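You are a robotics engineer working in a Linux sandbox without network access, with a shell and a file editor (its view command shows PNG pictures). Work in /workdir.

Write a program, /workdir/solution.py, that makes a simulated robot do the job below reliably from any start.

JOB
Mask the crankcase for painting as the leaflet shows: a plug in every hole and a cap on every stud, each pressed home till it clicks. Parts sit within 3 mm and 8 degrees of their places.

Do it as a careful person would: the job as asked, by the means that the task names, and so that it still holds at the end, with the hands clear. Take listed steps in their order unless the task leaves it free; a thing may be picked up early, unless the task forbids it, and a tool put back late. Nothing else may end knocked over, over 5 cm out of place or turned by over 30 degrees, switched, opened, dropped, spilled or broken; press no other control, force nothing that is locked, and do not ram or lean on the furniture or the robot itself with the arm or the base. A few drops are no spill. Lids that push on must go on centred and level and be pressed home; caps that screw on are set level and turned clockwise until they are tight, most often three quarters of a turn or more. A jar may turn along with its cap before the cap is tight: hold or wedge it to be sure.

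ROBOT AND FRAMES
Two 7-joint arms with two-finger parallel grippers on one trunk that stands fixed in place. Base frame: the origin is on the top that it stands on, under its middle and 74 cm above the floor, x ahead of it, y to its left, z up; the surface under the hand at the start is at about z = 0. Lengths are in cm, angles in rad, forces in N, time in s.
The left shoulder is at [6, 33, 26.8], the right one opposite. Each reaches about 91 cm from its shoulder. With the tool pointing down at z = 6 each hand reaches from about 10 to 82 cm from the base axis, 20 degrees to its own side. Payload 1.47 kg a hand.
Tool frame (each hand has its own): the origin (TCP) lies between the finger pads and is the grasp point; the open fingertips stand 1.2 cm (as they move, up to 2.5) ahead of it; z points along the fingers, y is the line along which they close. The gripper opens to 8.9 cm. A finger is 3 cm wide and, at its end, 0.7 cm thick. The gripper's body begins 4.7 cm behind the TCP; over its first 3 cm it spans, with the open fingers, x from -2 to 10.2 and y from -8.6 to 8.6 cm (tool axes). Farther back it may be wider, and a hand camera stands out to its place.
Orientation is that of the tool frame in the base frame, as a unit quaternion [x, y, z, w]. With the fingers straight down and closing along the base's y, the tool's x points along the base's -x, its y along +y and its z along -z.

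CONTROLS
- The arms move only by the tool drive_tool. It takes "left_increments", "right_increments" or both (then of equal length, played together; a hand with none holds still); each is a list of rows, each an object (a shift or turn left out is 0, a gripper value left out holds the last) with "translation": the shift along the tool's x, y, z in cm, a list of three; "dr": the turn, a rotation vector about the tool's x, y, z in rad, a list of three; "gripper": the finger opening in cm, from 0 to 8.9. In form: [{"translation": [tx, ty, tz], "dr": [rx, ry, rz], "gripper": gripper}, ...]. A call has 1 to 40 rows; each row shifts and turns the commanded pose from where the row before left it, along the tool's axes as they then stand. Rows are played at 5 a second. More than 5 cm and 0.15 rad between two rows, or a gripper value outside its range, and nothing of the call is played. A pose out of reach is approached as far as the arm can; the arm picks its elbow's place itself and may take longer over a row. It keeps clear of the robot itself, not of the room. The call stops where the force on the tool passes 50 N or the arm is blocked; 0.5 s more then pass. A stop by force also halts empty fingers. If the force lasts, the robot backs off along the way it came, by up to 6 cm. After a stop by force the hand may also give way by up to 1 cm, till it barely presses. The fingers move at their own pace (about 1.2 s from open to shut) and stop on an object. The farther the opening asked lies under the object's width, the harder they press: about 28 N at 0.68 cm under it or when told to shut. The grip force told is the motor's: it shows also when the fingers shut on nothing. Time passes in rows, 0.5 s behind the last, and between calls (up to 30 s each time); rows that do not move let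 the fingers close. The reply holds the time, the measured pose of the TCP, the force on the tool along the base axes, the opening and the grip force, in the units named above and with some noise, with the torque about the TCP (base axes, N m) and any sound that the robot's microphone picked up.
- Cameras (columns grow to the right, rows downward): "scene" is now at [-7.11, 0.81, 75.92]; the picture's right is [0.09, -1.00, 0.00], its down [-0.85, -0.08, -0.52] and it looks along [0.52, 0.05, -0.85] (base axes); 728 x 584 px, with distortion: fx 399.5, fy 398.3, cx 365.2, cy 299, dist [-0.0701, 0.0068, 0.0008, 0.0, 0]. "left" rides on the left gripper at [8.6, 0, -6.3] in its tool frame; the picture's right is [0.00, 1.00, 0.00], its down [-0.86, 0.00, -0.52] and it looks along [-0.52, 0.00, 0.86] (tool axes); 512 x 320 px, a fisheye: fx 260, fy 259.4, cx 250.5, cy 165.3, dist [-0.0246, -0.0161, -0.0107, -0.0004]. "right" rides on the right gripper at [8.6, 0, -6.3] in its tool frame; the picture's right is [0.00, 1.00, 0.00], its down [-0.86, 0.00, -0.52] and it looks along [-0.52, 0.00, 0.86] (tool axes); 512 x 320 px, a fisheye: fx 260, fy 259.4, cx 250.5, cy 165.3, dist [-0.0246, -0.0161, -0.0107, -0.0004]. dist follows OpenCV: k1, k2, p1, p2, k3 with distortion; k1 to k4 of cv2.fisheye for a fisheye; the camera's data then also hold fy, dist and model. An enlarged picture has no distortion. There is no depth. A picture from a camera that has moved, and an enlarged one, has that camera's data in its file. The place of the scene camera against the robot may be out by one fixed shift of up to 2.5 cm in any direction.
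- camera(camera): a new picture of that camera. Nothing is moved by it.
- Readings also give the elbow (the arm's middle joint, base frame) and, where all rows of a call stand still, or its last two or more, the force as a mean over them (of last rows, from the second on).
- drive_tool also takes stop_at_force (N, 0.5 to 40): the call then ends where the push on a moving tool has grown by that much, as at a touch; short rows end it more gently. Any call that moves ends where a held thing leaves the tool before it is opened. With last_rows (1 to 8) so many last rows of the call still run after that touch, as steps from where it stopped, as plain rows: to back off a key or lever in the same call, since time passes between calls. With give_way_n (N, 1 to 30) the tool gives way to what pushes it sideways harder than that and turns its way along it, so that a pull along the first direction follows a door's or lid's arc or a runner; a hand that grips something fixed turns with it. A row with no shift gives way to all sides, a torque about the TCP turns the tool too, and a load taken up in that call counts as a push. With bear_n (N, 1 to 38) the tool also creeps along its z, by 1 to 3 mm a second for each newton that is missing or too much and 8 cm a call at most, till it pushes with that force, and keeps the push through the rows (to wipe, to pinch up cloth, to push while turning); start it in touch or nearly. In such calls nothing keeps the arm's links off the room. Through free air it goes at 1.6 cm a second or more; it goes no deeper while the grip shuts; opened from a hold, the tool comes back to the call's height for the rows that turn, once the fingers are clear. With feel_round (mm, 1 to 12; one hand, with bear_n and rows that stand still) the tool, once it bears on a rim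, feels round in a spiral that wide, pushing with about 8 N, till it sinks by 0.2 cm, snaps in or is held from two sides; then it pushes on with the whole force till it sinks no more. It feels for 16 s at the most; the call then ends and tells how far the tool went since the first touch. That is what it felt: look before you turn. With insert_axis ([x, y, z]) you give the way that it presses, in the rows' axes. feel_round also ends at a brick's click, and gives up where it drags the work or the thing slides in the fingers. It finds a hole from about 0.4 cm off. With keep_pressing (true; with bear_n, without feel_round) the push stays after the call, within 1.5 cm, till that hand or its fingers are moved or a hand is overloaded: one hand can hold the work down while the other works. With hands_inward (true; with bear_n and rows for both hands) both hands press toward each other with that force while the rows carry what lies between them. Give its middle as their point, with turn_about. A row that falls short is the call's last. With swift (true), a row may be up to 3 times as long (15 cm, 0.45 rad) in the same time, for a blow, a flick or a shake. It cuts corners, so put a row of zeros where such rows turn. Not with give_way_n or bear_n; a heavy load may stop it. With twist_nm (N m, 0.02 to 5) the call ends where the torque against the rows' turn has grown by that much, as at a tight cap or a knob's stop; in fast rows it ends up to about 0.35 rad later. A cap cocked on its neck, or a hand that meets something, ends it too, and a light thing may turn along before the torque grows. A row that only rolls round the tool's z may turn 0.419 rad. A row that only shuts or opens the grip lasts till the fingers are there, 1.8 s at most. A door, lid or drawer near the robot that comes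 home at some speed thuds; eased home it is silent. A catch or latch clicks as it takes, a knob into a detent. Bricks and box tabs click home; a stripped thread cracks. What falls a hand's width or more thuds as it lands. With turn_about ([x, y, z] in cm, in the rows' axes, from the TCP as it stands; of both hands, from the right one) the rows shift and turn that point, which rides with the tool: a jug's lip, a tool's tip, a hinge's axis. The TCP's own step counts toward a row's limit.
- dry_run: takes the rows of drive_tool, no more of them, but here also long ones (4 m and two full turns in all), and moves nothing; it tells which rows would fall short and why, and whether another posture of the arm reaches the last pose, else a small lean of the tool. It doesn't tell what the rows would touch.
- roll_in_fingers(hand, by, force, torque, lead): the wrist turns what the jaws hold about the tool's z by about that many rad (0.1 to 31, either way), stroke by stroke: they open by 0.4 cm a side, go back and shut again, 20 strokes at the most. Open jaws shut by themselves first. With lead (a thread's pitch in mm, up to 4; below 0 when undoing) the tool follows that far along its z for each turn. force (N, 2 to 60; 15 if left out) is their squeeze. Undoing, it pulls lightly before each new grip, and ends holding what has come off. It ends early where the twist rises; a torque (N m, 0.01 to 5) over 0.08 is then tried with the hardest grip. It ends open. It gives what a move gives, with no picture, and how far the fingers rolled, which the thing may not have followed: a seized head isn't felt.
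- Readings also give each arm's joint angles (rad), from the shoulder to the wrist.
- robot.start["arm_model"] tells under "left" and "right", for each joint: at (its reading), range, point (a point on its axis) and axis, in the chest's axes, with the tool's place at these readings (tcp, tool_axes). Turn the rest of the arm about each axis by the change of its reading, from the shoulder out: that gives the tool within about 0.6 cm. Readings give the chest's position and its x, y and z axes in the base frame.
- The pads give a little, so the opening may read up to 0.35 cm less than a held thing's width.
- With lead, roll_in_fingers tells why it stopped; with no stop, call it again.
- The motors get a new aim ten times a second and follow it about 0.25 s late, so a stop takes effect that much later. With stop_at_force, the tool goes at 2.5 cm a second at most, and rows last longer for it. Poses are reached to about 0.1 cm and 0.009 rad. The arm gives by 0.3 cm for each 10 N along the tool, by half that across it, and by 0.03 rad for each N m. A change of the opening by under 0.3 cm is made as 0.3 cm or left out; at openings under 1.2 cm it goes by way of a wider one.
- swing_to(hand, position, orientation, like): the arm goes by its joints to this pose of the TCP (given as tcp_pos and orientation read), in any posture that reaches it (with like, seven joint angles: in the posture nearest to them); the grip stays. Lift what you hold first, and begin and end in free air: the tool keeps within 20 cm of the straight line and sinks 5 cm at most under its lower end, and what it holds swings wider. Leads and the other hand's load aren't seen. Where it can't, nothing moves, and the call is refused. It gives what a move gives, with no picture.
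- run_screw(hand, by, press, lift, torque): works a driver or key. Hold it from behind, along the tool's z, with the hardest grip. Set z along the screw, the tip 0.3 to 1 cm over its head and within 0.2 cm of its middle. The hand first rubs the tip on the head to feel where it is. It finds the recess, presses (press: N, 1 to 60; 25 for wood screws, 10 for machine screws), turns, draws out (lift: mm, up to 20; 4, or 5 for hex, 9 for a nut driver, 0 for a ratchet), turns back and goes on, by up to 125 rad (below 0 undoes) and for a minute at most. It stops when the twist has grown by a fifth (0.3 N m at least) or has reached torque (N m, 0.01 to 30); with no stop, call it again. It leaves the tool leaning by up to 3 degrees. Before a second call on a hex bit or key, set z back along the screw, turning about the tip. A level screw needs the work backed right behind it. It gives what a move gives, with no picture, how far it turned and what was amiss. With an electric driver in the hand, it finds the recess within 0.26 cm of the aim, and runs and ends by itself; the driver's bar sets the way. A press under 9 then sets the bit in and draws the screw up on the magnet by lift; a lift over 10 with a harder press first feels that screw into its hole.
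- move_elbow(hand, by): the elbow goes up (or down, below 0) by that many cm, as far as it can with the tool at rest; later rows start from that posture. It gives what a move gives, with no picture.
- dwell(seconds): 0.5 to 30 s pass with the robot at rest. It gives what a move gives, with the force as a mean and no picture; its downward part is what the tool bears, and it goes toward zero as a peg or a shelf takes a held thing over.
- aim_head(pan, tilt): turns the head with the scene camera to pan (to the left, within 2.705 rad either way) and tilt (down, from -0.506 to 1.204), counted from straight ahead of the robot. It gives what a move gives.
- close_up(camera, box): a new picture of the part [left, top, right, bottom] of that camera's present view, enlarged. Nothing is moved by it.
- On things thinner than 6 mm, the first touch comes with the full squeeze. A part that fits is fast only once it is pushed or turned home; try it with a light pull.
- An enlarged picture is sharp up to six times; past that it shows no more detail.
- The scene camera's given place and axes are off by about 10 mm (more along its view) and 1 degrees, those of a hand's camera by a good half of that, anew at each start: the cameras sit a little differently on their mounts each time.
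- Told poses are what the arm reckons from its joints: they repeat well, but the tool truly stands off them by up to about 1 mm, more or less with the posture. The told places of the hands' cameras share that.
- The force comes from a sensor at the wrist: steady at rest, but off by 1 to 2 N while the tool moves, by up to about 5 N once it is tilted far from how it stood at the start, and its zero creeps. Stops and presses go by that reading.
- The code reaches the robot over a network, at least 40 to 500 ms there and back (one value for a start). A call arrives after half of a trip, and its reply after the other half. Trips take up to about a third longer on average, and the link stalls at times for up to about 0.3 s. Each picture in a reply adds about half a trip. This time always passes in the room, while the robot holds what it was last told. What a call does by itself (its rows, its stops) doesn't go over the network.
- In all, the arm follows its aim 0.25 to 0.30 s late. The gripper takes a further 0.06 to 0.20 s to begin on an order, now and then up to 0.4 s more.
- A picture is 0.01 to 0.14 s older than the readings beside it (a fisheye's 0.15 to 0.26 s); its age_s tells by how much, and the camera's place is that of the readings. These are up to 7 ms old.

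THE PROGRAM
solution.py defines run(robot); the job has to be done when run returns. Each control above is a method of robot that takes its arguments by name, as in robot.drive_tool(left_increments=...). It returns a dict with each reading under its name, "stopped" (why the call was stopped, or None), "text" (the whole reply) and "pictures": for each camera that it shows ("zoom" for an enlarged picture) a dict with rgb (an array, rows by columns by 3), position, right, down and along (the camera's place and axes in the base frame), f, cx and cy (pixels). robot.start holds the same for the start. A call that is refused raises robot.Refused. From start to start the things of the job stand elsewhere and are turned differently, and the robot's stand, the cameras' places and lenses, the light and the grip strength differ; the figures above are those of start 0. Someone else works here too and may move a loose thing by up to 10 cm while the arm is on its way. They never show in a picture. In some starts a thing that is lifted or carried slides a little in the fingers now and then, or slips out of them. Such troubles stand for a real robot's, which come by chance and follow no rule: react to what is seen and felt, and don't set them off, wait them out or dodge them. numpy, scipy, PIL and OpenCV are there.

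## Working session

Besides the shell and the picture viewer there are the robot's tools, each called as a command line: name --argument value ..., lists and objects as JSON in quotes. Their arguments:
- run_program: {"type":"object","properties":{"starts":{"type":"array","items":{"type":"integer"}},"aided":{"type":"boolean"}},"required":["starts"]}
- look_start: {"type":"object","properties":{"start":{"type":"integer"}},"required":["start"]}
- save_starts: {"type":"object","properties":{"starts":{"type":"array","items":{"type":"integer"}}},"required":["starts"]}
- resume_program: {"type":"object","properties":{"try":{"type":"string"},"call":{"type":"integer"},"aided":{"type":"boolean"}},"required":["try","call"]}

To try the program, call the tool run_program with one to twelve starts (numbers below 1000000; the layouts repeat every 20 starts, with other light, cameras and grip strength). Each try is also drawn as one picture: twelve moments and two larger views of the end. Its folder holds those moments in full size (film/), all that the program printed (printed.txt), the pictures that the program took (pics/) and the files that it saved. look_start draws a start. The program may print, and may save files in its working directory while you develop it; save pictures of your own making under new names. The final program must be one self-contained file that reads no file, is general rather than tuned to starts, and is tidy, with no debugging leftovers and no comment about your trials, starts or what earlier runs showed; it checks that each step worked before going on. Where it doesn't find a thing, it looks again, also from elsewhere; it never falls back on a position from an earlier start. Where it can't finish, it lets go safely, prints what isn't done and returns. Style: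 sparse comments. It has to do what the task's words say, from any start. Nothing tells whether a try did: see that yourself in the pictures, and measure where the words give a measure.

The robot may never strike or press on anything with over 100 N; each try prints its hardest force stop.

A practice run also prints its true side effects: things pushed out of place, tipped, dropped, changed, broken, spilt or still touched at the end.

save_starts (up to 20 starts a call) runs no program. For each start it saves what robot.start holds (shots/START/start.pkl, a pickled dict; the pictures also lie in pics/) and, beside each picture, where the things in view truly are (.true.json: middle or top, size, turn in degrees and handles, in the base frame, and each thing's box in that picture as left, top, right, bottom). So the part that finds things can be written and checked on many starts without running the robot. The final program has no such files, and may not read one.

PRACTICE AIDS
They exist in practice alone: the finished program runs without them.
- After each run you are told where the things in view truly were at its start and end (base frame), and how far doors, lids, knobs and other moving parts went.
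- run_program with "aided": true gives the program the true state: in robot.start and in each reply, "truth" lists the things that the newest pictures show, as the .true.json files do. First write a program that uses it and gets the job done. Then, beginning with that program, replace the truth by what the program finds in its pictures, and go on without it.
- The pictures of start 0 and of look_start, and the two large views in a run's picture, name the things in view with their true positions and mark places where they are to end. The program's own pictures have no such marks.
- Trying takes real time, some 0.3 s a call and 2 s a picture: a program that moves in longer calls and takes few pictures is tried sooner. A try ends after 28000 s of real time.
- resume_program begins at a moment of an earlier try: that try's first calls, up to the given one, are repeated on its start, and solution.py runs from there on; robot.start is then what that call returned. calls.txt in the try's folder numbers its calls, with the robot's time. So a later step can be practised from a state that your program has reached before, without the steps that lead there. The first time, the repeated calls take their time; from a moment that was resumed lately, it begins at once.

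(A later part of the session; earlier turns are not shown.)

```bash
cd /workdir; cat src/d_things.py src/e_vision.py
```

```text
class Kind:
    """A sort of part. Its frame has z from the top to the end that goes in; pieces are (z, radius) profiles."""

    def __init__(self, name, pieces, colour, seats, seat_height):
        self.name, self.pieces, self.colour = name, [np.array(p, float) for p in pieces], colour
        self.seats, self.seat_height = np.array(seats, float), seat_height
        self.length = pieces[-1][-1][0]
        self.radius = max(p[:, 1].max() for p in self.pieces)
        self.grip_length, self.grip_radius = self.pieces[0].max(0)
        self.middle = Z * self.length / 2
        self.lying = np.pi / 2 + np.arctan((self.radius - self.grip_radius) / 1.5)
        # The tilts at which it may be set down, with their costs: a flanged plug settles on its foot, others on their side.
        self.rests = [(0, 0), (0.45, 0.8), (0.85, 2), (self.lying, 6)] if len(pieces) > 2 else [(self.lying, 0), (2.15, 3)]
        angles = np.linspace(0, 2 * np.pi, 48, endpoint=False)
        self.rings = [np.array([(r * np.cos(a), r * np.sin(a), z) for z, r in p for a in angles]) for p in pieces]
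        self.surface = np.vstack(self.rings)[::3]

    def tinge(self, a, b):
        """Like the colour's test, but true also where glare pales it."""
        return self.colour(a, b) | self.colour(1.4 * a, 1.4 * b) | self.colour(1.9 * a, 1.9 * b)

    def solids(self, T):
        return [cylinder(T, p[:, 1].max(), p[0, 0], p[-1, 0]) for p in self.pieces]

    def resting(self, point, tilt, towards):
        """The pose with the middle over the point and the lowest edge at its height."""
        T = frame(point, -Z, towards) @ pose(turn=Y * tilt) @ pose(-self.middle)
        return raised(T, point[2] - apply(T, self.surface)[:, 2].min())


def flanged(flange, foot):
    return [[(0, 0.65), (0.1, 0.75), (1.6, 0.75)], [(1.6, flange), (1.9, flange)],
            [(1.9, foot), (2.53, foot), (2.8, foot - 0.12)]]


# A colour is a test on log(red / green) and log(green / blue); seats are in the crankcase's frame, from its widest bore.
SMALL = Kind('small plug', [[(0, 0.6), (0.1, 0.7), (1.6, 0.7)], [(1.6, 0.39), (2.25, 0.39), (2.5, 0.28)]],
             lambda a, b: (a > 0.55) & (b < 0.5 * a),
             [(7.7, 0), (6.5, -12.2), (2.95, -17.99), (-2.95, -17.99), (-6.5, -12.2), (-7.7, 0), (-3.85, 6.67),
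              (3.85, 6.67)], 6.4)
MEDIUM = Kind('medium plug', flanged(1.2, 0.85), lambda a, b: (a < -0.3) & (b > 0.1), [(2.6, -14), (-3.8, -8.6)], 6.7)
LARGE = Kind('large plug', flanged(1.7, 1.38), lambda a, b: (a + b < -0.42) & (b < -0.2), [(2.2, -8.6), (-2.2, -13.8)], 6.7)
WIDE = Kind('wide plug', flanged(2.3, 1.95), lambda a, b: (a > 0.42) & (b > 0.5) & (b > 0.6 * a) & (a + b > 1.15), [(0, 0)], 6.7)
CAP = Kind('stud cap', [[(0, 0.61), (0.15, 0.75), (2.45, 0.75), (2.5, 0.71)]],
           lambda a, b: (a > -0.1) & (a < 0.42) & (b > 0.62) & (b > 0.25 + 1.6 * a),
           [(3.65, 2.55), (3.65, -2.55), (-3.65, 2.55), (-3.65, -2.55)], 7.3)
KINDS = (SMALL, MEDIUM, LARGE, WIDE, CAP)
# Each hole as (x, y, radius, outer radius of its boss).
HOLES = np.array([(*seat, *radii) for kind, radii in zip(KINDS, ((0.44, 0.93), (0.9, 1.35), (1.43, 1.86), (2, 2.46)))
                  for seat in kind.seats])
CASE_FLOOR = 3.7
RACK_TOP = 2.1
RACK_HOLES = grid((-6, -2, 2, 6), (-2, 2), [0.42], [1.0])
STUD_TOP = 6.8


def case_outline(x, y):
    return np.hypot(x, y - np.clip(y, -12.2, 0)) - np.interp(y, (-12.2, 0), (6.5, 7.7))


def case_solids(T):
    solids = [Solid(T, lambda x, y: case_outline(x, y) - 0.1, 0, CASE_FLOOR),
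              Solid(T, lambda x, y: np.abs(case_outline(x, y) + 0.2) - 0.35, 0, BOSS_TOP - 0.35),
              box(T, (-7, -0.15, 0), (7, 0.15, CASE_FLOOR + 0.35)), box(T, (-0.15, -5.5, 0), (0.15, 7, CASE_FLOOR + 0.35))]
    solids += [cylinder(T @ pose((x, y, 0)), outer, 0, BOSS_TOP, inner) for x, y, inner, outer in HOLES]
    return solids + [cylinder(T @ pose((x, y, 0)), radius, 0, top)
                     for x, y in CAP.seats for radius, top in ((0.85, BOSS_TOP), (0.4, STUD_TOP))]


class Part:
    """A part as it was seen; error tells how well it fitted, and is None for a mere patch of its colour."""

    def __init__(self, kind, T, error=None):
        self.kind, self.T, self.error = kind, T, error

    @property
    def middle(self):
        return apply(self.T, self.kind.middle)

    @property
    def tilt(self):
        return angle_between(self.T[:3, 2], -Z)

    @property
    def reversed(self):
        return self.T @ pose(2 * self.kind.middle, X * np.pi)

    def solids(self):
        if self.error is None:
            return [cylinder(pose(self.middle), self.kind.radius + 0.8, -5, 1.8)]
        return self.kind.solids(self.T)


def sample(image, pixels):
    return map_coordinates(image, [pixels[..., 1], pixels[..., 0]], order=1, mode='nearest')


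def nudged(T, change):
    return T @ pose(change[:3], change[3:])


class View:
    """An undistorted picture of a point; mount is the camera's true pose in its told one."""

    def __init__(self, picture, mount, point):
        self.rgb, self.point = picture['rgb'].astype(np.float32), point
        self.told = frame(picture['position'], picture['along'], picture['right'])
        self.T = self.told @ mount
        self.f, self.centre = picture['f'], np.array([picture['cx'], picture['cy']])
        self.grey = cv2.GaussianBlur(self.rgb.mean(2), (0, 0), 0.8)
        logs = np.log(cv2.GaussianBlur(self.rgb, (0, 0), 0.9) + 4)
        self.ratios = logs[..., 0] - logs[..., 1], logs[..., 1] - logs[..., 2]
        self.fields = {}

    def project(self, points, T=None):
        T = self.T if T is None else T
        local = (points - T[:3, 3]) @ T[:3, :3]
        return local[..., :2] / np.maximum(local[..., 2:], 0.1) * self.f + self.centre

    def scale(self, point):
        """Pixels to the cm at that point."""
        return self.f / max((point - self.T[:3, 3]) @ self.T[:3, 2], 0.1)

    def shows(self, pixels, border=2):
        return ((pixels > border) & (pixels < np.array(self.grey.shape[::-1]) - 1 - border)).all(-1)

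    def sees(self, points, screens):
        """Which of the points are in the picture and not behind one of these solids."""
        rays = points[:, None] + unit(self.T[:3, 3] - points)[:, None] * np.arange(0.2, 3.5, 0.2)[:, None]
        return self.shows(self.project(points)) & (clearance(screens, rays, np.zeros(rays.shape[1]), 0.1) > 0)

    def mask(self, kind):
        """Where the kind's colour is, with the paler pixels that no edge parts from it."""
        a, b = self.ratios
        sure = cv2.erode(kind.colour(a, b).astype(np.uint8), np.ones((3, 3)), iterations=2)
        maybe = cv2.dilate(kind.tinge(a, b).astype(np.uint8), np.ones((3, 3)))
        far = signed_distance(sure) > (kind.radius + 0.5) * self.scale(self.point)
        marks = np.where(sure, 2, (maybe == 0) | far).astype(np.int32)
        hues = np.dstack([80 * a + 110, 80 * b + 110, 15 * np.log(self.grey + 4)]).clip(0, 255).astype(np.uint8)
        marks = cv2.watershed(cv2.copyMakeBorder(hues, 1, 1, 1, 1, cv2.BORDER_REPLICATE), np.pad(marks, 1))
        return (marks[1:-1, 1:-1] == 2).astype(np.uint8)

    def field(self, kind):
        """Each pixel's distance from the edge of the kind's colour, below zero inside."""
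        if kind not in self.fields:
            mask = self.mask(kind)
            blobs = [c for c in cv2.findContours(mask, cv2.RETR_EXTERNAL, cv2.CHAIN_APPROX_NONE)[0] if len(c) > 12]
            mask = cv2.drawContours(mask * 0, blobs, -1, 1, cv2.FILLED)
            field = signed_distance(mask)
            if blobs:
                # The true edge lies where the colour is half way between that inside and that outside.
                inner, outer = (cv2.GaussianBlur(self.rgb * zone[..., None], (0, 0), 2.5)
                                / (cv2.GaussianBlur(zone.astype(np.float32), (0, 0), 2.5)[..., None] + 1e-6)
                                for zone in ((field < -2.5) & (field > -5), (field > 1.5) & (field < 4)))
                share = ((self.rgb - outer) * (inner - outer)).sum(2) / (((inner - outer) ** 2).sum(2) + 1e-3)
                band = (field > -2.5) & (field < 1.5)
                field = signed_distance(cv2.medianBlur(np.where(band, share > 0.5, mask).astype(np.uint8), 3))
            self.fields[kind] = cv2.GaussianBlur(field, (0, 0), 0.8)
        return self.fields[kind]


def close_up(robot, name, lens, camera, mount, point, size):
    x, y, z = apply(inverse(camera @ mount), point)
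    off = np.arctan2(np.hypot(x, y), z) if lens.get('model') == 'fisheye' else np.hypot(x, y) / max(z, 1)
    middle = unit([x, y]) * off * (1 + lens['dist'][0] * off ** 2) * lens['f'] + (lens['cx'], lens['cy'])
    whole = np.array(lens['rgb'].shape[1::-1])
    half = np.clip(lens['f'] * size / 2 / np.linalg.norm([x, y, z]), 45, whole[1] / 2 - 1)
    middle = np.clip(middle, half, whole - half)
    corners = np.r_[middle - half, middle + half].round().astype(int).tolist()
    return View(robot.close_up(camera=name, box=corners)['pictures']['zoom'], mount, point)


def signed_distance(mask):
    inner, outer = (cv2.distanceTransform(m, cv2.DIST_L2, 5).clip(0, 500) for m in (mask, 1 - mask))
    return outer - inner + mask - 0.5


def mosaic(views, images, T, xs, ys):
    """The images, one for each view, drawn on the plane z = 0 of T, rows along its x; NaN where it isn't seen."""
    points = apply(T, grid(xs, ys, [0]))
    whole = np.full(len(points), np.nan, np.float32)
    for view, image in zip(views, images):
        pixels = view.project(points)
        shown = view.shows(pixels)
        whole[shown] = sample(image, pixels[shown])
    return whole.reshape(len(xs), len(ys))


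def find_holes(views, holes, height, middle, half, step, yaws, hidden=None):
    """The pose, within half of the middle, at which a pattern of dark holes fits best, and how well."""
    count = int((np.hypot(holes[:, 0], holes[:, 1]) + holes[:, 3]).max() / step) + 1
    span = np.arange(-count, count + 1) * step
    xs, ys = (np.arange(m - h + span[0], m + h + span[-1], step) for m, h in zip(middle, half))
    flat = mosaic(views, [v.rgb[..., 1] for v in views], pose(Z * height), xs, ys)
    if hidden:
        flat[hidden(xs, ys)] = np.nan
    flat = np.log(cv2.GaussianBlur(np.nan_to_num(flat, nan=views[0].grey.mean()), (0, 0), 1) + 30)
    best = None, -np.inf
    for yaw in yaws:
        pattern = np.zeros((len(span), len(span)), np.float32)
        for (x, y), (inner, outer) in zip(holes[:, :2] @ pose(turn=Z * yaw)[:2, :2].T, holes[:, 2:]):
            distance = np.hypot(span[:, None] - x, span - y)
            for zone, weight in ((distance < inner, -1), ((distance > inner) & (distance < outer), 1)):
                pattern[zone] = weight / zone.sum() / len(holes)
        score = cv2.matchTemplate(flat, pattern, cv2.TM_CCORR)
        i, j = np.unravel_index(score.argmax(), score.shape)
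        if score[i, j] > best[1]:
            best = pose((xs[i + count], ys[j + count], 0), Z * yaw), score[i, j]
    return best


def hole_edges(view, camera, case, reach):
    """Points of the holes' edges in the case's frame, with the pixel found for each and the way across the edge."""
    rows = grid(np.arange(len(HOLES)), np.linspace(0, 2 * np.pi, 28, endpoint=False))
    hole, outward = HOLES[rows[:, 0].astype(int)], np.c_[np.cos(rows[:, 1]), np.sin(rows[:, 1]), 0 * rows[:, 1]]
    points = np.c_[hole[:, :2], np.full(len(hole), BOSS_TOP - 0.03)] + hole[:, 2:3] * outward
    pixels = view.project(apply(case, points[:, None] + outward[:, None] * np.linspace(-reach, reach, 31)[:, None]), camera)
    slope = np.gradient(gaussian_filter(sample(view.grey, pixels), (0, 1)), axis=1)
    best = slope.argmax(1)
    found = pixels[np.arange(len(best)), best]
    along = view.project(apply(case, points + 0.05 * np.cross(Z, outward)), camera) - pixels[:, 15]
    good = (best > 0) & (best < 30) & view.shows(found, 6) & (slope.max(1) > 0.4 * np.median(slope.max(1)))
    return points[good], found[good], unit(along[good, ::-1] * (1, -1))


def fit_case(views, case, mount, case_play, mount_play, reaches=(0.3, 0.2, 0.12, 0.08)):
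    """Fits the crankcase's pose and the camera's mount to the holes' edges; the plays tell how free each is."""
    play = np.r_[case_play, mount_play]
    x = np.zeros(12)
    for reach in reaches:
        edges = [hole_edges(v, v.told @ nudged(mount, x[6:] * play[6:]), nudged(case, x[:6] * play[:6]), reach)
                 for v in views]

        def misses(x):
            C, M = nudged(case, x[:6] * play[:6]), nudged(mount, x[6:] * play[6:])
            return np.concatenate([((v.project(apply(C, points), v.told @ M) - found) * across).sum(1) / v.scale(C[:3, 3])
                                   for v, (points, found, across) in zip(views, edges)] + [x * 0.03]) / 0.03

        fit = least_squares(misses, x, loss='soft_l1', max_nfev=12)
        x = fit.x
    return nudged(case, x[:6] * play[:6]), nudged(mount, x[6:] * play[6:]), np.median(np.abs(fit.fun)) * 0.03


def calibrate(views, case):
    """The crankcase's pose and the camera's mount from views of many sides, and how well they fit."""
    seen = []
    for view in views:
        T, _, height = max(((*find_holes([view], HOLES, z, case[:2, 3], (4.5, 4.5), 0.15, [rotvec(case)[2]]), z)
                            for z in BOSS_TOP + np.arange(-2.4, 2.5, 0.4)), key=lambda hit: hit[1])
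        seen.append(T[:3, 3] + Z * (height - BOSS_TOP))
    A = np.vstack([np.c_[X, Y, -v.told[:3, :3]] for v in views])
    x = least_squares(lambda x: A @ x - np.ravel(seen), np.r_[case[:2, 3], 0, 0, 0], loss='soft_l1', f_scale=0.1).x
    return fit_case(views, pose((*x[:2], 0), rotvec(case)), pose(x[2:]), (1, 1, 0, 0, 0, 0.05), [0.5] * 3 + [0.01] * 3)


def follow_case(before, after, case):
    """The crankcase's pose in the later view, from how its picture has moved."""
    points = grid(np.arange(-8, 8, 0.15), np.arange(-19, 8, 0.15), [BOSS_TOP - 0.5])
    points = points[case_outline(points[:, 0], points[:, 1]) < 0]

    def shades(view, image, T, points):
        values = sample(image, view.project(apply(T, points)))
        return (values - values.mean(-1, keepdims=True)) / (values.std(-1, keepdims=True) + 1e-3)

    def moved(x):
        return case @ pose((x[0], x[1], 0), Z * x[2] / 10)

    x = np.zeros(3)
    for blur in (0.5, 0.2, 0.08):
        old, new = (gaussian_filter(v.grey, blur * v.scale(v.point)) for v in (before, after))
        wanted, few = shades(before, old, case, points), slice(0, None, 47)
        if blur == 0.5 and (shades(after, new, case, points) * wanted).mean() < 0.6:
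            guesses = grid(*[np.arange(-11, 11.1, 0.5)] * 2, np.arange(-5, 5.1, 1))
            x = max(guesses, key=lambda x: shades(after, new, moved(x), points[few]) @ wanted[few])
        fit = least_squares(lambda x: shades(after, new, moved(x), points) - wanted, x, loss='cauchy', f_scale=0.1)
        x = fit.x
    return moved(x) if np.median(np.abs(fit.fun)) < 0.4 else case


def shows_colour(view, part):
    a, b = (sample(ratio, view.project(apply(part.T, 0.7 * part.kind.rings[0]))) for ratio in view.ratios)
    return part.kind.tinge(a, b).mean() > 0.15


def outline(kind, T, view):
    """Points of the part, in its own frame, that lie on its silhouette."""
    hulls, points = [], []
    for ring in kind.rings:
        pixels = view.project(apply(T, ring)).astype(np.float32)
        order = cv2.convexHull(pixels, returnPoints=False)[:, 0]
        loop = np.r_[order, order[0]]
        length = np.r_[0, np.cumsum(np.linalg.norm(np.diff(pixels[loop], axis=0), axis=1))]
        at = np.arange(0, length[-1], 0.07 * view.scale(T[:3, 3]))
        hulls.append(pixels[order])
        points.append(np.stack([np.interp(at, length, c) for c in ring[loop].T], 1))
    return np.reshape([p for i, piece in enumerate(points) for p, pixel in zip(piece, view.project(apply(T, piece)))
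                       if all(cv2.pointPolygonTest(hull, tuple(pixel), False) < 0 for hull in hulls[:i] + hulls[i + 1:])],
                      (-1, 3))


def fit_part(kind, T, views, play=np.ones(6), screens=(), rounds=(0.3, 0.1, 0.04, 0.03)):
    """Fits the part's silhouettes to its colour. Play: how far it may shift along, and turn about, the base's axes."""
    pivot, x = pose(apply(T, kind.middle)), np.zeros(6)
    local = inverse(pivot) @ T

    def placed(x):
        return nudged(pivot, x * play) @ local

    def misses(x):
        T = placed(x)
        return np.concatenate([sample(v.field(kind), v.project(apply(T, p))) / v.scale(T[:3, 3])
                               for v, p in zip(views, outlines)])

    for tolerance in rounds:
        outlines = [outline(kind, placed(x), v) for v in views]
        outlines = [p[v.sees(apply(placed(x), p), screens)] for v, p in zip(views, outlines)]
        for _ in range(3):
            miss = misses(x)
            J = np.stack([(misses(x + 0.004 * e) - miss) / 0.004 for e in np.eye(6)], 1)
            weight = 1 / (1 + (miss / tolerance) ** 2)
            x -= np.linalg.solve(J.T * weight @ J + 0.01 * np.eye(6), J.T * weight @ miss + 0.01 * x).clip(-0.3, 0.3)
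    miss = misses(x)
    return Part(kind, placed(x), np.abs(miss).clip(0, 0.12).mean() if len(miss) > 30 else 1)


def end_on(part, eyes):
    """From -1 where the eye looks at the part's top to 1 where it looks at the other end."""
    return unit(eyes - part.middle) @ part.T[:3, 2]


def right_way_round(cap, view):
    """The cap, turned end for end if the end in view is hollow where it should be closed, or the reverse."""
    mouth = end_on(cap, view.T[:3, 3]) > 0
    circle = np.array([heading(a) for a in np.arange(24) * np.pi / 12])
    inner, rim = (np.median(sample(view.grey, view.project(apply(cap.T, r * circle + Z * CAP.length * mouth))))
                  for r in (0.2, 0.57))
    return cap if (inner < 0.82 * rim) == mouth else Part(CAP, cap.reversed, cap.error)


def best_pose(kind, point, views, gap):
    """The pose, of all ways to stand or lie near the point, that fits the views best."""
    axes = [Z, -Z] + [heading(a) * np.cos(rise) + Z * np.sin(rise)
                      for rise in (-0.7, 0, 0.7) for a in np.arange(0, 6.28, 0.785 if rise else 0.393)]
    guesses = []
    for axis in axes:
        T = frame(point - axis * (kind.length - kind.grip_length / 2 - 0.65), axis, (0.3, 0.7, 0.2))
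        guesses.append(fit_part(kind, T, views, rounds=(0.3,)))
    fits = [fit_part(kind, g.T, views) for g in sorted(guesses, key=lambda g: g.error)[:4]]
    best = min(fits, key=lambda p: p.error)
    fits.append(fit_part(kind, best.reversed, views))
    return min(fits, key=lambda p: p.error + 0.02 * np.clip(abs(gap(p)) - 0.15, 0, 1))


def parts_near(views, point, reach, known, gap):
    """The parts that all the views show within reach of the point, but for the known ones."""
    span = np.arange(-reach, reach, 0.2)
    cells = grid(point[0] + span, point[1] + span, np.arange(0.5, 7.5, 0.25))
    pixels = [v.project(cells) for v in views]
    seen = np.all([v.shows(p) for v, p in zip(views, pixels)], 0)
    cells, pixels = cells[seen], [p[seen] for p in pixels]
    parts = []
    for kind in KINDS if len(cells) else ():
        depth = np.array([-sample(v.field(kind), p) / v.scale(point) for v, p in zip(views, pixels)])
        inside = depth.min(0) > 0.3
        spots, depth = cells[inside], depth.min(0)[inside] + 0.3 * depth.mean(0)[inside]
        taken = [p for p in known if p.kind is kind]
        while len(spots):
            if not taken:
                seed = spots[depth > depth.max() - 0.05]
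                seed = seed[np.linalg.norm(seed - spots[depth.argmax()], axis=1) < 1.3].mean(0)
                part = best_pose(kind, seed, views, gap)
                parts.append(part)
                depth[np.linalg.norm(spots - seed, axis=1) < 1.4] = 0
            else:
                part = taken.pop()
            covered = np.zeros(len(spots), bool)
            for view in views:
                hull = cv2.convexHull(view.project(apply(part.T, kind.surface)).astype(np.float32))
                covered |= [cv2.pointPolygonTest(hull, tuple(p), False) > 0 for p in view.project(spots)]
            keep = ~covered & (depth > 0)
            spots, depth = spots[keep], depth[keep]
    return parts
```

```bash
cd /workdir; cat src/h_cell.py src/i_job.py
```

```text
TABLE = box(np.eye(4), (-50, -200, -20), (200, 200, 0))
COLUMN = [box(np.eye(4), (-12, -5, 0), (9, 5, 30)), box(np.eye(4), (-14, -6, 0), (4, 6, 85))]
PARKED = (-0.15, -1, 0, 2, 0, 2)


def walls(far, right=-47, left=47):
    """The bounds that the arms keep within."""
    return [box(np.eye(4), low, high) for low, high in (((far, -200, 0), (300, 200, 200)),
            ((-100, -300, 0), (200, min(right, -47), 200)), ((-100, max(left, 47), 0), (200, 300, 200)))]


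def count_near(points, point, reach):
    return sum(np.linalg.norm(point - p, axis=-1) < reach for p in points)


class Cell:
    """The robot with what it knows of its surroundings."""

    def __init__(self, robot):
        self.robot, self.state = robot, robot.start
        self.snaps = 0
        self.rng = np.random.default_rng(2)
        self.floors, self.bounds = [TABLE], walls(62) + [box(np.eye(4), (20, -200, 0), (200, 200, 20))]
        self.loose, self.seated, self.blanks = [], [], []
        self.lens, self.mount = robot.start['pictures']['scene'], np.eye(4)
        self.right, self.left = self.hands = Hand(self, 'right'), Hand(self, 'left')
        self.open_seats = {kind: list(kind.seats) for kind in KINDS}
        self.case = self.board = self.half = self.rack = self.leaflet = self.last_view = self.stages = None

    def note(self, reply):
        self.state = reply
        self.snaps += any('heard' in line and ('snap' in line or 'click' in line) for line in reply['text'].split('\n'))

    def other(self, hand):
        return self.left if hand is self.right else self.right

    def things(self, but=None):
        return [solid for part in self.loose + self.seated if part is not but for solid in part.solids()]

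    def solids(self, but=None):
        return self.floors + self.bounds + COLUMN + self.things(but)

    def park(self, hand):
        if np.abs(hand.q[:6] - PARKED).max() > 0.3:
            hand.travel(np.r_[PARKED, np.clip(hand.q[6], -2.6, 2.6)])

    def overview(self, point, size):
        camera = frame(self.lens['position'], self.lens['along'], self.lens['right'])
        return close_up(self.robot, 'scene', self.lens, camera, self.mount, point, size)

    def overviews(self):
        for hand in self.hands:
            self.park(hand)
        return [self.overview(self.case[:3, 3] + (3, y, 0), 50) for y in (-38, -5, 28)]

    def set_up(self):
        for hand in self.hands:
            hand.grip(5)
            self.park(hand)
        self.case = self.find_case()
        x, y = self.case[:2, 3]
        self.bounds = walls(x + 31, y - 60, y + 50) + [box(np.eye(4), (x + 17, -200, 0), (200, 200, 32)),
                                                       box(np.eye(4), (x - 22, -200, 0), (200, 200, 8))]
        self.calibrate_hand(self.right)
        self.case = self.right.case
        self.calibrate_scene()
        views = self.overviews()
        self.board, self.half = find_board(views, self.case)
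        self.rack, self.last_view = find_rack(views, self.case, self.board, self.half), views[1]
        self.move_case(np.eye(4))
        stand, self.leaflet = find_leaflet(views, self.board, self.half)
        x, y = self.board[:2, 3]
        self.bounds = walls(x + self.half[0] + 18, y - self.half[1] - 22, y + self.half[1] + 22) + [stand]
        self.loose = self.patches(views)
        self.calibrate_hand(self.left)

    def move_case(self, change):
        self.case, self.stages = change @ self.case, None
        self.floors = [TABLE, box(self.board, (*-self.half, 0), (*self.half, BOARD_TOP)), *case_solids(self.case), *self.rack]
        for part in self.seated:
            part.T = change @ part.T
        for hand in self.hands:
            if hand.case is not None:
                hand.case = change @ hand.case

    def find_case(self):
        for pan, tilt in ((None, None), (0, 1), (0.4, 0.9), (-0.4, 0.9), (0, 0.7)):
            if pan is not None:
                self.note(self.robot.aim_head(pan=pan, tilt=tilt))
                self.lens = self.robot.camera(camera='scene')['pictures']['scene']
            middle = np.array([36, 40 * (pan or 0), 0])
            T, score = find_holes([self.overview(middle, 100)], HOLES, BOSS_TOP, middle[:2], (25, 45), 0.2,
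                                  np.arange(-45, 45) * 0.07)
            if score > 0.22:
                return T
        raise Trouble('the crankcase is not to be seen')

    def calibrate_hand(self, hand):
        """Looks at the crankcase from all sides, to learn its place and how the hand's camera sits."""
        self.park(self.other(hand))
        sides = (3.1, 0), (3.1, 0.4), (1.6, 0), (0, -0.3), (-1.6, 0), (-1.6, 0.4), (-2.4, -0.4)
        for turn in (0, 0.5, -0.5):
            views = []
            for n, (yaw, lean) in enumerate(sides):
                point = apply(self.case, np.array([0, -12 * (n % 2), BOSS_TOP]))
                try:
                    hand.reach([hand.sighting(point, distance, yaw + turn + extra, lean=lean)
                                for distance in (17, 21) for extra in (0, 0.4, -0.4)], [0, 0.3, 0.3, 0.5, 0.8, 0.8])
                except Trouble:
                    continue
                views.append(hand.look(point, 20))
            if len(views) >= 5:
                hand.case, hand.mount, error = calibrate(views, self.case)
                if error < 0.05:
                    return self.park(hand)
        raise Trouble('the crankcase could not be measured')

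    def calibrate_scene(self):
        view = self.overview(apply(self.case, np.array([0, -6, 4])), 26)
        T, _, height = max(((*find_holes([view], HOLES, z, self.case[:2, 3], (6, 6), 0.15, [rotvec(self.case)[2]]), z)
                            for z in BOSS_TOP + np.arange(-5, 5.1, 0.5)), key=lambda hit: hit[1])
        mount = inverse(view.told) @ pose(self.case[:3, 3] - T[:3, 3] - Z * (height - BOSS_TOP)) @ view.told
        self.mount = fit_case([view], self.case, mount, np.zeros(6), [1] * 3 + [0.017] * 3)[1]

    def patches(self, views):
        """The loose parts, roughly, from the patches of their colours."""
        found = []
        for view in views:
            free = np.ones(view.grey.shape, np.uint8)
            for points in [self.leaflet] + [apply(p.T, p.kind.surface) for p in self.seated]:
                if (apply(inverse(view.T), points)[:, 2] > 1).all():
                    hull = cv2.convexHull(view.project(points).round().astype(np.int32))
                    cv2.fillConvexPoly(free, hull, 0)
                    cv2.polylines(free, [hull], True, 0, int(0.7 * view.scale(points[0])) + 1)
            for kind in KINDS:
                mask = cv2.morphologyEx(kind.colour(*view.ratios) * free, cv2.MORPH_OPEN, np.ones((3, 3)))
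                _, _, stats, middles = cv2.connectedComponentsWithStats(mask)
                for area, middle in zip(stats[1:, 4], middles[1:]):
                    point = self.ground(view, middle)
                    share = area / view.scale(point) ** 2 / (kind.radius * kind.length)
                    if 0.3 < share < 7 and view.shows(middle) and -5 < point[0] < 80 and abs(point[1]) < 75:
                        found.append((share, Part(kind, pose(point - kind.middle))))
        parts = []
        for _, part in sorted(found, key=lambda item: -item[0]):
            if (all(p.kind is not part.kind or np.linalg.norm(p.middle - part.middle) > 1.5 for p in parts)
                    and count_near(self.blanks, part.middle, 1) < 3):
                parts.append(part)
        return parts

    def ground(self, view, pixel):
        """Where the ray through the pixel comes as near to a floor as a part's middle is."""
        ray = view.T[:3, :3] @ np.r_[(pixel - view.centre) / view.f, 1]
        points = view.T[:3, 3] + ray * ((np.arange(7, 0.5, -0.1) - view.T[2, 3]) / min(ray[2], -0.01))[:, None]
        return points[np.argmax(clearance(self.floors, points[:, None] - 0.9 * Z, np.zeros(1)) < 0.05)]

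    def survey(self):
        """Looks whether the crankcase has moved, whether the seated parts are there, and where the loose ones are."""
        views = self.overviews()
        case = follow_case(self.last_view, views[1], self.case)
        self.last_view = views[1]
        if np.abs(apply(case, HOLES[:, :3]) - apply(self.case, HOLES[:, :3])).max() > 0.07:
            self.move_case(case @ inverse(self.case))
        for part in [p for p in self.seated if not shows_colour(views[1], p)]:
            self.seated.remove(part)
            self.open_seats[part.kind].append(apply(inverse(self.right.case), part.T[:3, 3])[:2])
        self.loose = self.patches(views)

    def search(self, kind):
        """Looks for a part of this kind farther off, and with the hands."""
        def adopt(views):
            new = [p for p in self.patches(views) if p.kind is kind
                   and all(np.linalg.norm(p.middle - q.middle) > 2 for q in self.loose if q.kind is kind)]
            self.loose += new
            return new

        if adopt([self.overview(np.array([x, y, 0]), 55) for x in (10, 55) for y in (-55, -18, 18, 55)]):
            return
        for y, x in grid((-1, 0.35, -0.35, 1), (0.9, 0, -0.9)) * self.half[::-1]:
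            point = apply(self.board, np.array([x, y, 2]))
            hand = self.left if point[1] > 8 else self.right
            self.park(self.other(hand))
            try:
                hand.reach([hand.sighting(point, 27, yaw, ahead) for yaw in np.arange(8) * np.pi / 4 for ahead in (0.3, 0.5)],
                           self.rng.uniform(0, 1, 16))
            except Trouble:
                continue
            if adopt([hand.look(point, 34)]):
                return
        raise Trouble(f'no {kind.name} is to be seen')

    def gap(self, part):
        """How far the part's lowest edge is above the nearest floor that it could rest on."""
        x, y, _ = part.middle
        levels = np.array([s.z1 for s in self.floors if s.distance(np.array([x, y, s.z1])) < part.kind.radius + 1])
        gaps = apply(part.T, part.kind.surface)[:, 2].min() - levels
        return gaps[np.abs(gaps).argmin()]

    def rested(self, part, views):
        """The part fitted again without its hidden edges, and as standing or lying on a floor if it does."""
        kind = part.kind
        part = min(part, fit_part(kind, part.T, views, screens=self.floors), key=lambda p: p.error)
        tilt = min((0, kind.lying, np.pi), key=lambda t: abs(t - part.tilt))
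        towards = unit(part.T[:3, 2] * (1, 1, 0) + 1e-6 * X)
        T = kind.resting(part.middle, tilt, towards)
        T[:3, 3] += part.middle - apply(T, kind.middle)
        gap = self.gap(Part(kind, T))
        if abs(tilt - part.tilt) > 0.33 or abs(gap) > 0.35 or kind is SMALL and tilt == 0:
            return part
        rested = fit_part(kind, raised(T, -gap), views, (1, 1, 0, 0, 0, 1), self.floors)
        return Part(kind, rested.T, min(rested.error, part.error)) if rested.error < part.error + 0.015 else part

    def choose_view(self, hand, point, size, poses, costs):
        """Looks at the point from the best of these poses, and not past something that hides it."""
        eyes = (poses @ hand.seat)[:, :3, 3]
        sights = point + unit(eyes - point)[:, None] * np.arange(1.5, 9, 0.5)[:, None]
        hidden = 3 * np.maximum(1 - clearance(self.floors + self.bounds, sights, np.zeros(15)), 0)
        hand.reach(poses, costs(eyes) + hidden + self.rng.uniform(0, 0.3, len(poses)))
        return hand.look(point, size)

    def inspect(self, hand, kind, point):
        """Looks at the point from two sides; gives the part of that kind which lies there."""
        self.park(self.other(hand))
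        rays = (0.3, -0.42), (0.3, 0), (0.3, 0.42), (0.05, 0.2), (0.05, -0.2), (0.55, 0)
        poses = np.array([hand.sighting(point, 17, yaw, *ray) for yaw in np.arange(8) * np.pi / 4 for ray in rays])
        views = []

        def alike(eyes):
            return sum(5 * np.maximum(0.7 - angle_between(eyes - point, v.T[:3, 3] - point), 0) for v in views)

        for _ in range(2):
            views.append(self.choose_view(hand, point, 13, poses, alike))
        parts = parts_near(views, point, 5, self.seated, self.gap)
        if all(p.kind is not kind for p in parts):
            self.blanks.append(point)
        parts = [self.rested(p, views) for p in parts if p.error < 0.07]
        self.loose = parts + [p for p in self.loose if np.linalg.norm((p.middle - point)[:2]) > 2
                              and all(q.kind is not p.kind or np.linalg.norm(q.middle - p.middle) > 2 for q in parts)]
        parts = [p for p in parts if p.kind is kind and p.error < 0.045]
        if not parts:
            raise Trouble('it is not where it seemed to be')
        part = min(parts, key=lambda p: np.linalg.norm(p.middle - point))
        if kind is CAP:
            part.T = self.find_mouth(hand, part, views)
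        return part

    def find_mouth(self, hand, cap, views):
        """The cap's pose with its mouth the right way round, from a look at one of its ends."""
        view = max(views, key=lambda v: abs(end_on(cap, v.T[:3, 3])))
        if abs(end_on(cap, view.T[:3, 3])) < 0.6:
            yaws = np.arctan2(cap.T[1, 2], cap.T[0, 2]) + np.array([0, 0.4, -0.4, 3.14, 2.74, 3.54])
            poses = np.array([hand.sighting(cap.middle, 16, yaw, 0.55, lean=lean) for yaw in yaws for lean in (0, -0.25)])
            view = self.choose_view(hand, cap.middle, 6, poses, lambda eyes: -4 * np.abs(end_on(cap, eyes)))
        seen = fit_part(CAP, cap.T, [view], (1, 1, 0, 0, 0, 1))
        if seen.error > 0.045:
            raise Trouble('its end is not to be seen')
        return cap.T if right_way_round(seen, view) is seen else cap.reversed


class Job(Cell):
    def __init__(self, robot):
        super().__init__(robot)
        self.setbacks = []
        self.origin = None

    def mask(self):
        failures = 0
        while failures < 14:
            try:
                self.put_back()
                self.survey()
                kinds = [kind for kind in KINDS if self.open_seats[kind]]
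                if not kinds:
                    return
                self.fill_one(kinds[0])
                failures = 0
            except (Trouble, ValueError, cv2.error) as trouble:
                print(f'Trying again: {trouble}')
                failures += 1

    def fill_one(self, kind):
        """Brings one part of this kind to a seat, by way of a free place on the board if need be."""
        if all(p.kind is not kind for p in self.loose):
            self.search(kind)
        point = min((p.middle for p in self.loose if p.kind is kind),
                    key=lambda middle: count_near(self.setbacks, middle, 2) + middle[1] / 200)
        hand = self.left if point[1] > 14 else self.right
        if count_near(self.setbacks, point, 2) % 3 == 2:
            hand = self.other(hand)
        to_seat, to_rest = true_grasps(kind)
        for _ in range(5):
            self.setbacks.append(point)
            part = self.inspect(hand, kind, point)
            tries = count_near(self.setbacks, point, 2)
            skipped = self.rng.integers(3) if tries > 3 else 0
            seats = np.array([hand.case @ frame((*seat, kind.seat_height), -Z, X) for seat in self.open_seats[kind]])
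            plan = skipped < 1 and self.plan(hand, part, to_seat, seats, np.zeros(len(seats)))
            if plan:
                self.pick(hand, part, plan[0])
                self.insert(hand, plan[1])
                self.setbacks.pop()
                return
            plan = skipped < 2 and self.plan(hand, part, to_rest, *self.resting_places(hand, part, kind.rests))
            slide = not plan and skipped < 2 and self.slide_plan(hand, part)
            if slide:
                point = self.slide(hand, part, *slide)
            else:
                plan = plan or self.rough_plan(hand, part)
                if not plan:
                    self.clear_round(hand, part)
                    raise Trouble(f'the {kind.name} is hemmed in')
                self.pick(hand, part, plan[0])
                point, hand = self.lay_down(hand, plan[1]), self.right
            self.setbacks.pop()
        raise Trouble(f'the {kind.name} does not lie as it should')

    def plan(self, hand, part, grasps, places, place_costs):
        """The best way to take the part and, in the same grasp, to have it at one of the places; or None."""
        solids = self.solids(part) + [cylinder(pose(h.points[0]), 7.5, -30, 8) for h in self.hands]
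        T = frame(part.T[:3, 3], part.T[:3, 2], Z + 0.01 * X)
        costs = grasps.cost + grasps.later
        if count_near(self.setbacks, part.middle, 2) > 1:
            costs = costs + self.rng.uniform(0, 0.7, len(costs))
        puts, plans = {}, []
        for pick in options(hand, grasps.G, grasps.width, costs, T[None], np.zeros(1), solids):
            n, pick.least = [pick.grasp], max(pick.width - grasps.slack, 0.45)
            if pick.grasp not in puts and len(puts) < (3 if plans else 8):
                puts[pick.grasp] = options(hand, grasps.G[n], grasps.width[n], -grasps.later[n], places, place_costs, solids, 0)
            plans += [(pick, put) for put in puts.get(pick.grasp, [])]
        return min(plans, key=lambda p: p[0].cost + p[1].cost + 0.15 * np.abs(p[0].q - p[1].q).sum(), default=None)

    def rough_plan(self, hand, part):
        return self.plan(hand, part, rough_grasps(part.kind), *self.resting_places(hand, part, [(part.tilt, 0)]))

    def slide_plan(self, hand, part):
        """For a part in the gap between the board and the leaflet, how to push it out with the shut fingertips; or None."""
        x, y, z = apply(inverse(self.board), part.middle)
        ends = apply(inverse(self.board), self.leaflet[1:3])[:, 1] + (-5, 5)
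        if not (0 < x - self.half[0] < 4 and ends[0] + 3 < y < ends[1] - 3):
            return None
        rows = grid(ends - y, (-1, 1), (0, 0.3), (0.15, 0.22, 0.3), np.arange(0.4, 1.5, 0.1), z + np.array([0.1, 0.3, 0.4]))
        behind = np.hypot(part.kind.radius, part.kind.length / 2) + 0.7
        tools = np.array([self.board @ pose((self.half[0] + out, y - np.sign(way) * behind, height), -Y * askew)
                          @ pose(turn=-X * np.sign(way) * lean) @ frame((0, -np.sign(way) * PAD, fingertip(0)), -Z, Y * side)
                          for way, side, lean, askew, out, height in rows])
        shifts = rows[:, :1] * self.board[:3, 1]
        solids = self.floors + self.bounds + [s for p in self.seated for s in p.solids()]
        gaps = hand_gap(solids, tools, 0)
        costs = 0.03 * np.abs(rows[:, 0]) + rows[:, 2] + 2 * rows[:, 5] - 5 * np.minimum(gaps, 0.3)
        for i in [i for i in np.argsort(costs) if gaps[i] > 0.06]:
            track = np.array([pose(shifts[i] * share) @ tools[i] for share in np.linspace(0, 1, 20)])
            if hand_gap(solids, track, 0).min() > 0.06:
                for q, _, _ in sorted(arm_room(hand, track[:1], 0.12), key=lambda way: way[2]):
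                    along, valid = hand.solve(track, np.tile(q, (len(track), 1)))
                    if valid.all() and hand.room(along, BODY_BALLS, solids).min() > 0.5:
                        return q, tools[i], shifts[i]
        return None

    def slide(self, hand, part, q, tool, shift):
        """Pushes the part along in slow strokes, easing off where it jams; gives where it is."""
        hand.grip(0)
        hand.travel(q)
        way, length, gone, jams = unit(shift), np.linalg.norm(shift), 0, 0
        blocked = hand.line(backed_off(tool, 2), stop_at_force=8) or hand.line(tool, slow=1, stop_at_force=5)
        while not blocked and gone < length - 0.1 and jams < 8:
            if hand.line(pose(way * min(gone + 2.7, length)) @ tool, slow=2.7, stop_at_force=5):
                jams += 1
                hand.line(pose(-0.8 * way) @ hand.aim)
            gone = (hand.aim - tool)[:3, 3] @ way
        hand.line(backed_off(hand.aim, 4))
        hand.grip(3)
        if gone < length - 0.1:
            raise Trouble(f'the {part.kind.name} does not slide out')
        self.loose.remove(part)
        return part.middle + shift - 1.3 * way

    def clear_round(self, hand, part):
        """Moves one of the part's close neighbours to a free place."""
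        for other in self.loose[:]:
            near = other is not part and other.error is not None and np.linalg.norm(other.middle - part.middle) < 5
            plan = near and self.rough_plan(hand, other)
            if plan:
                self.pick(hand, other, plan[0])
                self.lay_down(hand, plan[1])
                return

    def resting_places(self, hand, part, rests):
        """Poses on the free board from which the right hand can take the part well, and their costs."""
        if self.stages is None:
            spots = apply(self.board, grid(*(np.arange(5 - h, h - 4, 4.5) for h in self.half), [BOARD_TOP]))
            spots = spots[(clearance(self.floors[2:], spots[:, None], np.zeros(1), 6) > 4) & (spots[:, 1] < 12)]
            rows = grid(range(len(spots)), np.arange(12) * np.pi / 6)
            tools = np.array([frame(spots[int(n)] + 1.7 * Z, -Z, heading(a)) @ pose(turn=Y * 0.92) for n, a in rows])
            q, index = self.right.postures(tools)
            gaps = self.right.room(q, BODY_BALLS, self.floors + self.bounds + COLUMN)
            costs = np.full(len(rows), np.inf)
            np.minimum.at(costs, index[gaps > 1.2], (self.right.strain(q, 0) + 0.6 * (3 - gaps))[gaps > 1.2])
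            self.stages = spots[rows[:, 0].astype(int)], rows[:, 1], tools, costs
        spots, angles, tools, costs = self.stages
        kind, things = part.kind, self.things(part)
        gaps = np.minimum(clearance(things + self.floors[2:], spots[:, None] + Z, np.zeros(1), 6) - kind.radius - 1.5,
                          clearance(things, apply(tools, BODY_BALLS[:, :3]), BODY_BALLS[:, 3]))
        costs = (costs + 0.5 * np.maximum(3 - gaps, 0) + 0.015 * np.linalg.norm(spots - part.middle, axis=1)
                 + 0.2 * np.maximum(np.linalg.norm((spots - hand.points[0])[:, :2], axis=1) - 55, 0)
                 + count_near(self.setbacks, spots, 3))
        best = [i for i in np.argsort(costs) if gaps[i] > 1.2 and np.isfinite(costs[i])][:24]
        if not best:
            raise Trouble('the board has no free place')
        return (np.array([kind.resting(spots[i], tilt, heading(angles[i])) for i in best for tilt, _ in rests]),
                np.array([costs[i] + extra for i in best for _, extra in rests]))

    def pick(self, hand, part, way):
        kind = part.kind
        hand.grip(way.opening)
        hand.travel(way.q)
        seen = fit_part(kind, part.T, [hand.look(part.middle, 4 + kind.radius)], (1, 1, 0, 0, 0, 1), self.floors)
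        if seen.error > 0.09 or np.linalg.norm(seen.middle - part.middle) > (0.6 if seen.error < 0.05 else 0.3):
            raise Trouble(f'the {kind.name} has been moved')
        change = seen.T @ inverse(part.T) if 0.3 < part.tilt < np.pi - 0.3 else pose(seen.middle - part.middle)
        tool = way.tool = change @ way.tool
        if not hand.line(backed_off(tool, 2), stop_at_force=8):
            hand.line(tool, slow=0.6, stop_at_force=5)
        if np.linalg.norm(hand.pose[:3, 3] - tool[:3, 3]) < 0.3:
            hand.grip(0)
        G = inverse(hand.pose) @ tool @ way.G
        G[1, 3] = way.G[1, 3]
        if (not way.least < hand.width < way.width + 0.2 or hand.line(backed_off(tool, 2), stop_at_force=9)
                or not way.least < hand.width < way.width + 0.2):
            self.release(hand, way.opening)
            raise Trouble(f'the fingers did not get the {kind.name}')
        hand.hold(Part(kind, G))
        self.loose.remove(part)
        self.origin = way
        self.carry(hand, hand.line, raised(hand.aim, 2.5))

    def carry(self, hand, move, goal):
        stopped = move(goal)
        if stopped or not self.origin.least < hand.width < self.origin.width + 0.25:
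            raise Trouble(f'the {hand.held.kind.name} slipped in the fingers')

    def lay_down(self, hand, way):
        """Sets the held part down; gives where it is."""
        hand.travel(way.q)
        if hand.width < 0.4:
            raise Trouble(f'the {hand.held.kind.name} slipped out of the fingers')
        if not hand.line(backed_off(way.tool, 1), stop_at_force=4):
            hand.line(raised(way.tool, -0.15), slow=1.2, stop_at_force=3)
        part = Part(hand.held.kind, hand.pose @ hand.held.T)
        self.release(hand, way.opening)
        self.loose.append(part)
        return part.middle

    @staticmethod
    def release(hand, opening):
        hand.hold(None)
        hand.grip(max(opening, hand.width + 0.4))
        hand.aim = hand.pose
        hand.line(backed_off(hand.aim, 2))
        hand.line(raised(hand.aim, 2.5))

    def insert(self, hand, way):
        kind = hand.held.kind
        self.carry(hand, hand.travel, way.q)
        home = way.tool @ way.G
        tool = home @ inverse(hand.held.T)
        entry = (STUD_TOP if kind is CAP else BOSS_TOP) - kind.seat_height + kind.length
        snaps, unloaded, level = self.snaps, hand.force, tool[2, 3]

        def entered():
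            return self.snaps > snaps or hand.pose[2, 3] < level + entry - 0.4

        if not hand.line(raised(tool, entry + 0.4), stop_at_force=6):
            hand.line(raised(tool, -0.2), slow=entry + 0.6, stop_at_force=6)
        if not entered() and hand.width > 0.4:
            self.push(hand, unloaded, 8, level + entry - 0.45)
        if not entered() and hand.width > 0.4:
            hand.line(raised(hand.pose, 0.05))
            hand.drive([{}] * 4, bear_n=10, feel_round=4, insert_axis=(-hand.pose[2, :3]).tolist())
        clicked = self.snaps > snaps or entered() and self.push(hand, unloaded, 26, level - 0.6)
        if not clicked and (not entered() or hand.width < 0.4 or (hand.force - unloaded)[2] < 4):
            hand.line(raised(tool, 4.5))
            raise Trouble(f'the {kind.name} does not find its seat')
        self.release(hand, way.opening)
        part = Part(kind, home, 0)
        self.loose.append(part)
        if not clicked and not self.press(hand, part):
            raise Trouble(f'the {kind.name} does not click home')
        self.loose.remove(part)
        self.seated.append(part)
        self.open_seats[kind].pop(way.place)

    def push(self, hand, unloaded, most, lowest):
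        """Pushes down step by step, giving way sideways; tells whether the part clicked home."""
        snaps = self.snaps
        for _ in range(18):
            force = hand.force - unloaded
            if self.snaps > snaps or force[2] > most or hand.pose[2, 3] < lowest:
                break
            aside = np.clip(0.025 * force[:2], -0.15, 0.15)
            hand.line(pose((*aside, -0.25)) @ hand.aim)
        return self.snaps > snaps

    def press(self, hand, part):
        """Presses on the part's top with the shut fingertips; tells whether it is home."""
        hand.grip(0)
        poses = [frame(part.T[:3, 3] + Z * (fingertip(0) + 3), -Z, heading(yaw)) for yaw in np.arange(12) * np.pi / 6]
        above = poses[hand.reach(poses)]
        hand.line(above)
        snaps, unloaded, level = self.snaps, hand.force, above[2, 3] - 3
        touched = hand.line(raised(above, -3.3), slow=1, stop_at_force=5)
        home = self.snaps > snaps or touched and self.push(hand, unloaded, 36, level - 0.5)
        home = home or (hand.force - unloaded)[2] > 32 and abs(hand.pose[2, 3] - level) < 0.25
        hand.line(above)
        return home

    def put_back(self):
        """Returns a part that is still held to where it was taken, or failing that sets it down where it is."""
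        for hand in self.hands:
            try:
                if hand.held and hand.width > 0.4:
                    self.lay_down(hand, self.origin)
            except Trouble:
                if hand.held and hand.width > 0.4:
                    hand.line(raised(hand.pose, -hand.pose[2, 3]), stop_at_force=3)
                    self.release(hand, self.origin.opening)
            hand.hold(None)
            if hand.width < 1.8:
                hand.grip(3)


def run(robot):
    job = Job(robot)
    try:
        job.set_up()
        job.mask()
    except Trouble as trouble:
        print(f'Stopped: {trouble}')
    try:
        job.put_back()
        for hand in job.hands:
            job.park(hand)
    except Trouble as trouble:
        print(f'The arms are not parked: {trouble}')
    missing = [f'{len(seats)} x {kind.name}' for kind, seats in job.open_seats.items() if seats]
    print('Not fitted: ' + ', '.join(missing) if missing else 'Every plug and cap is home.')
```

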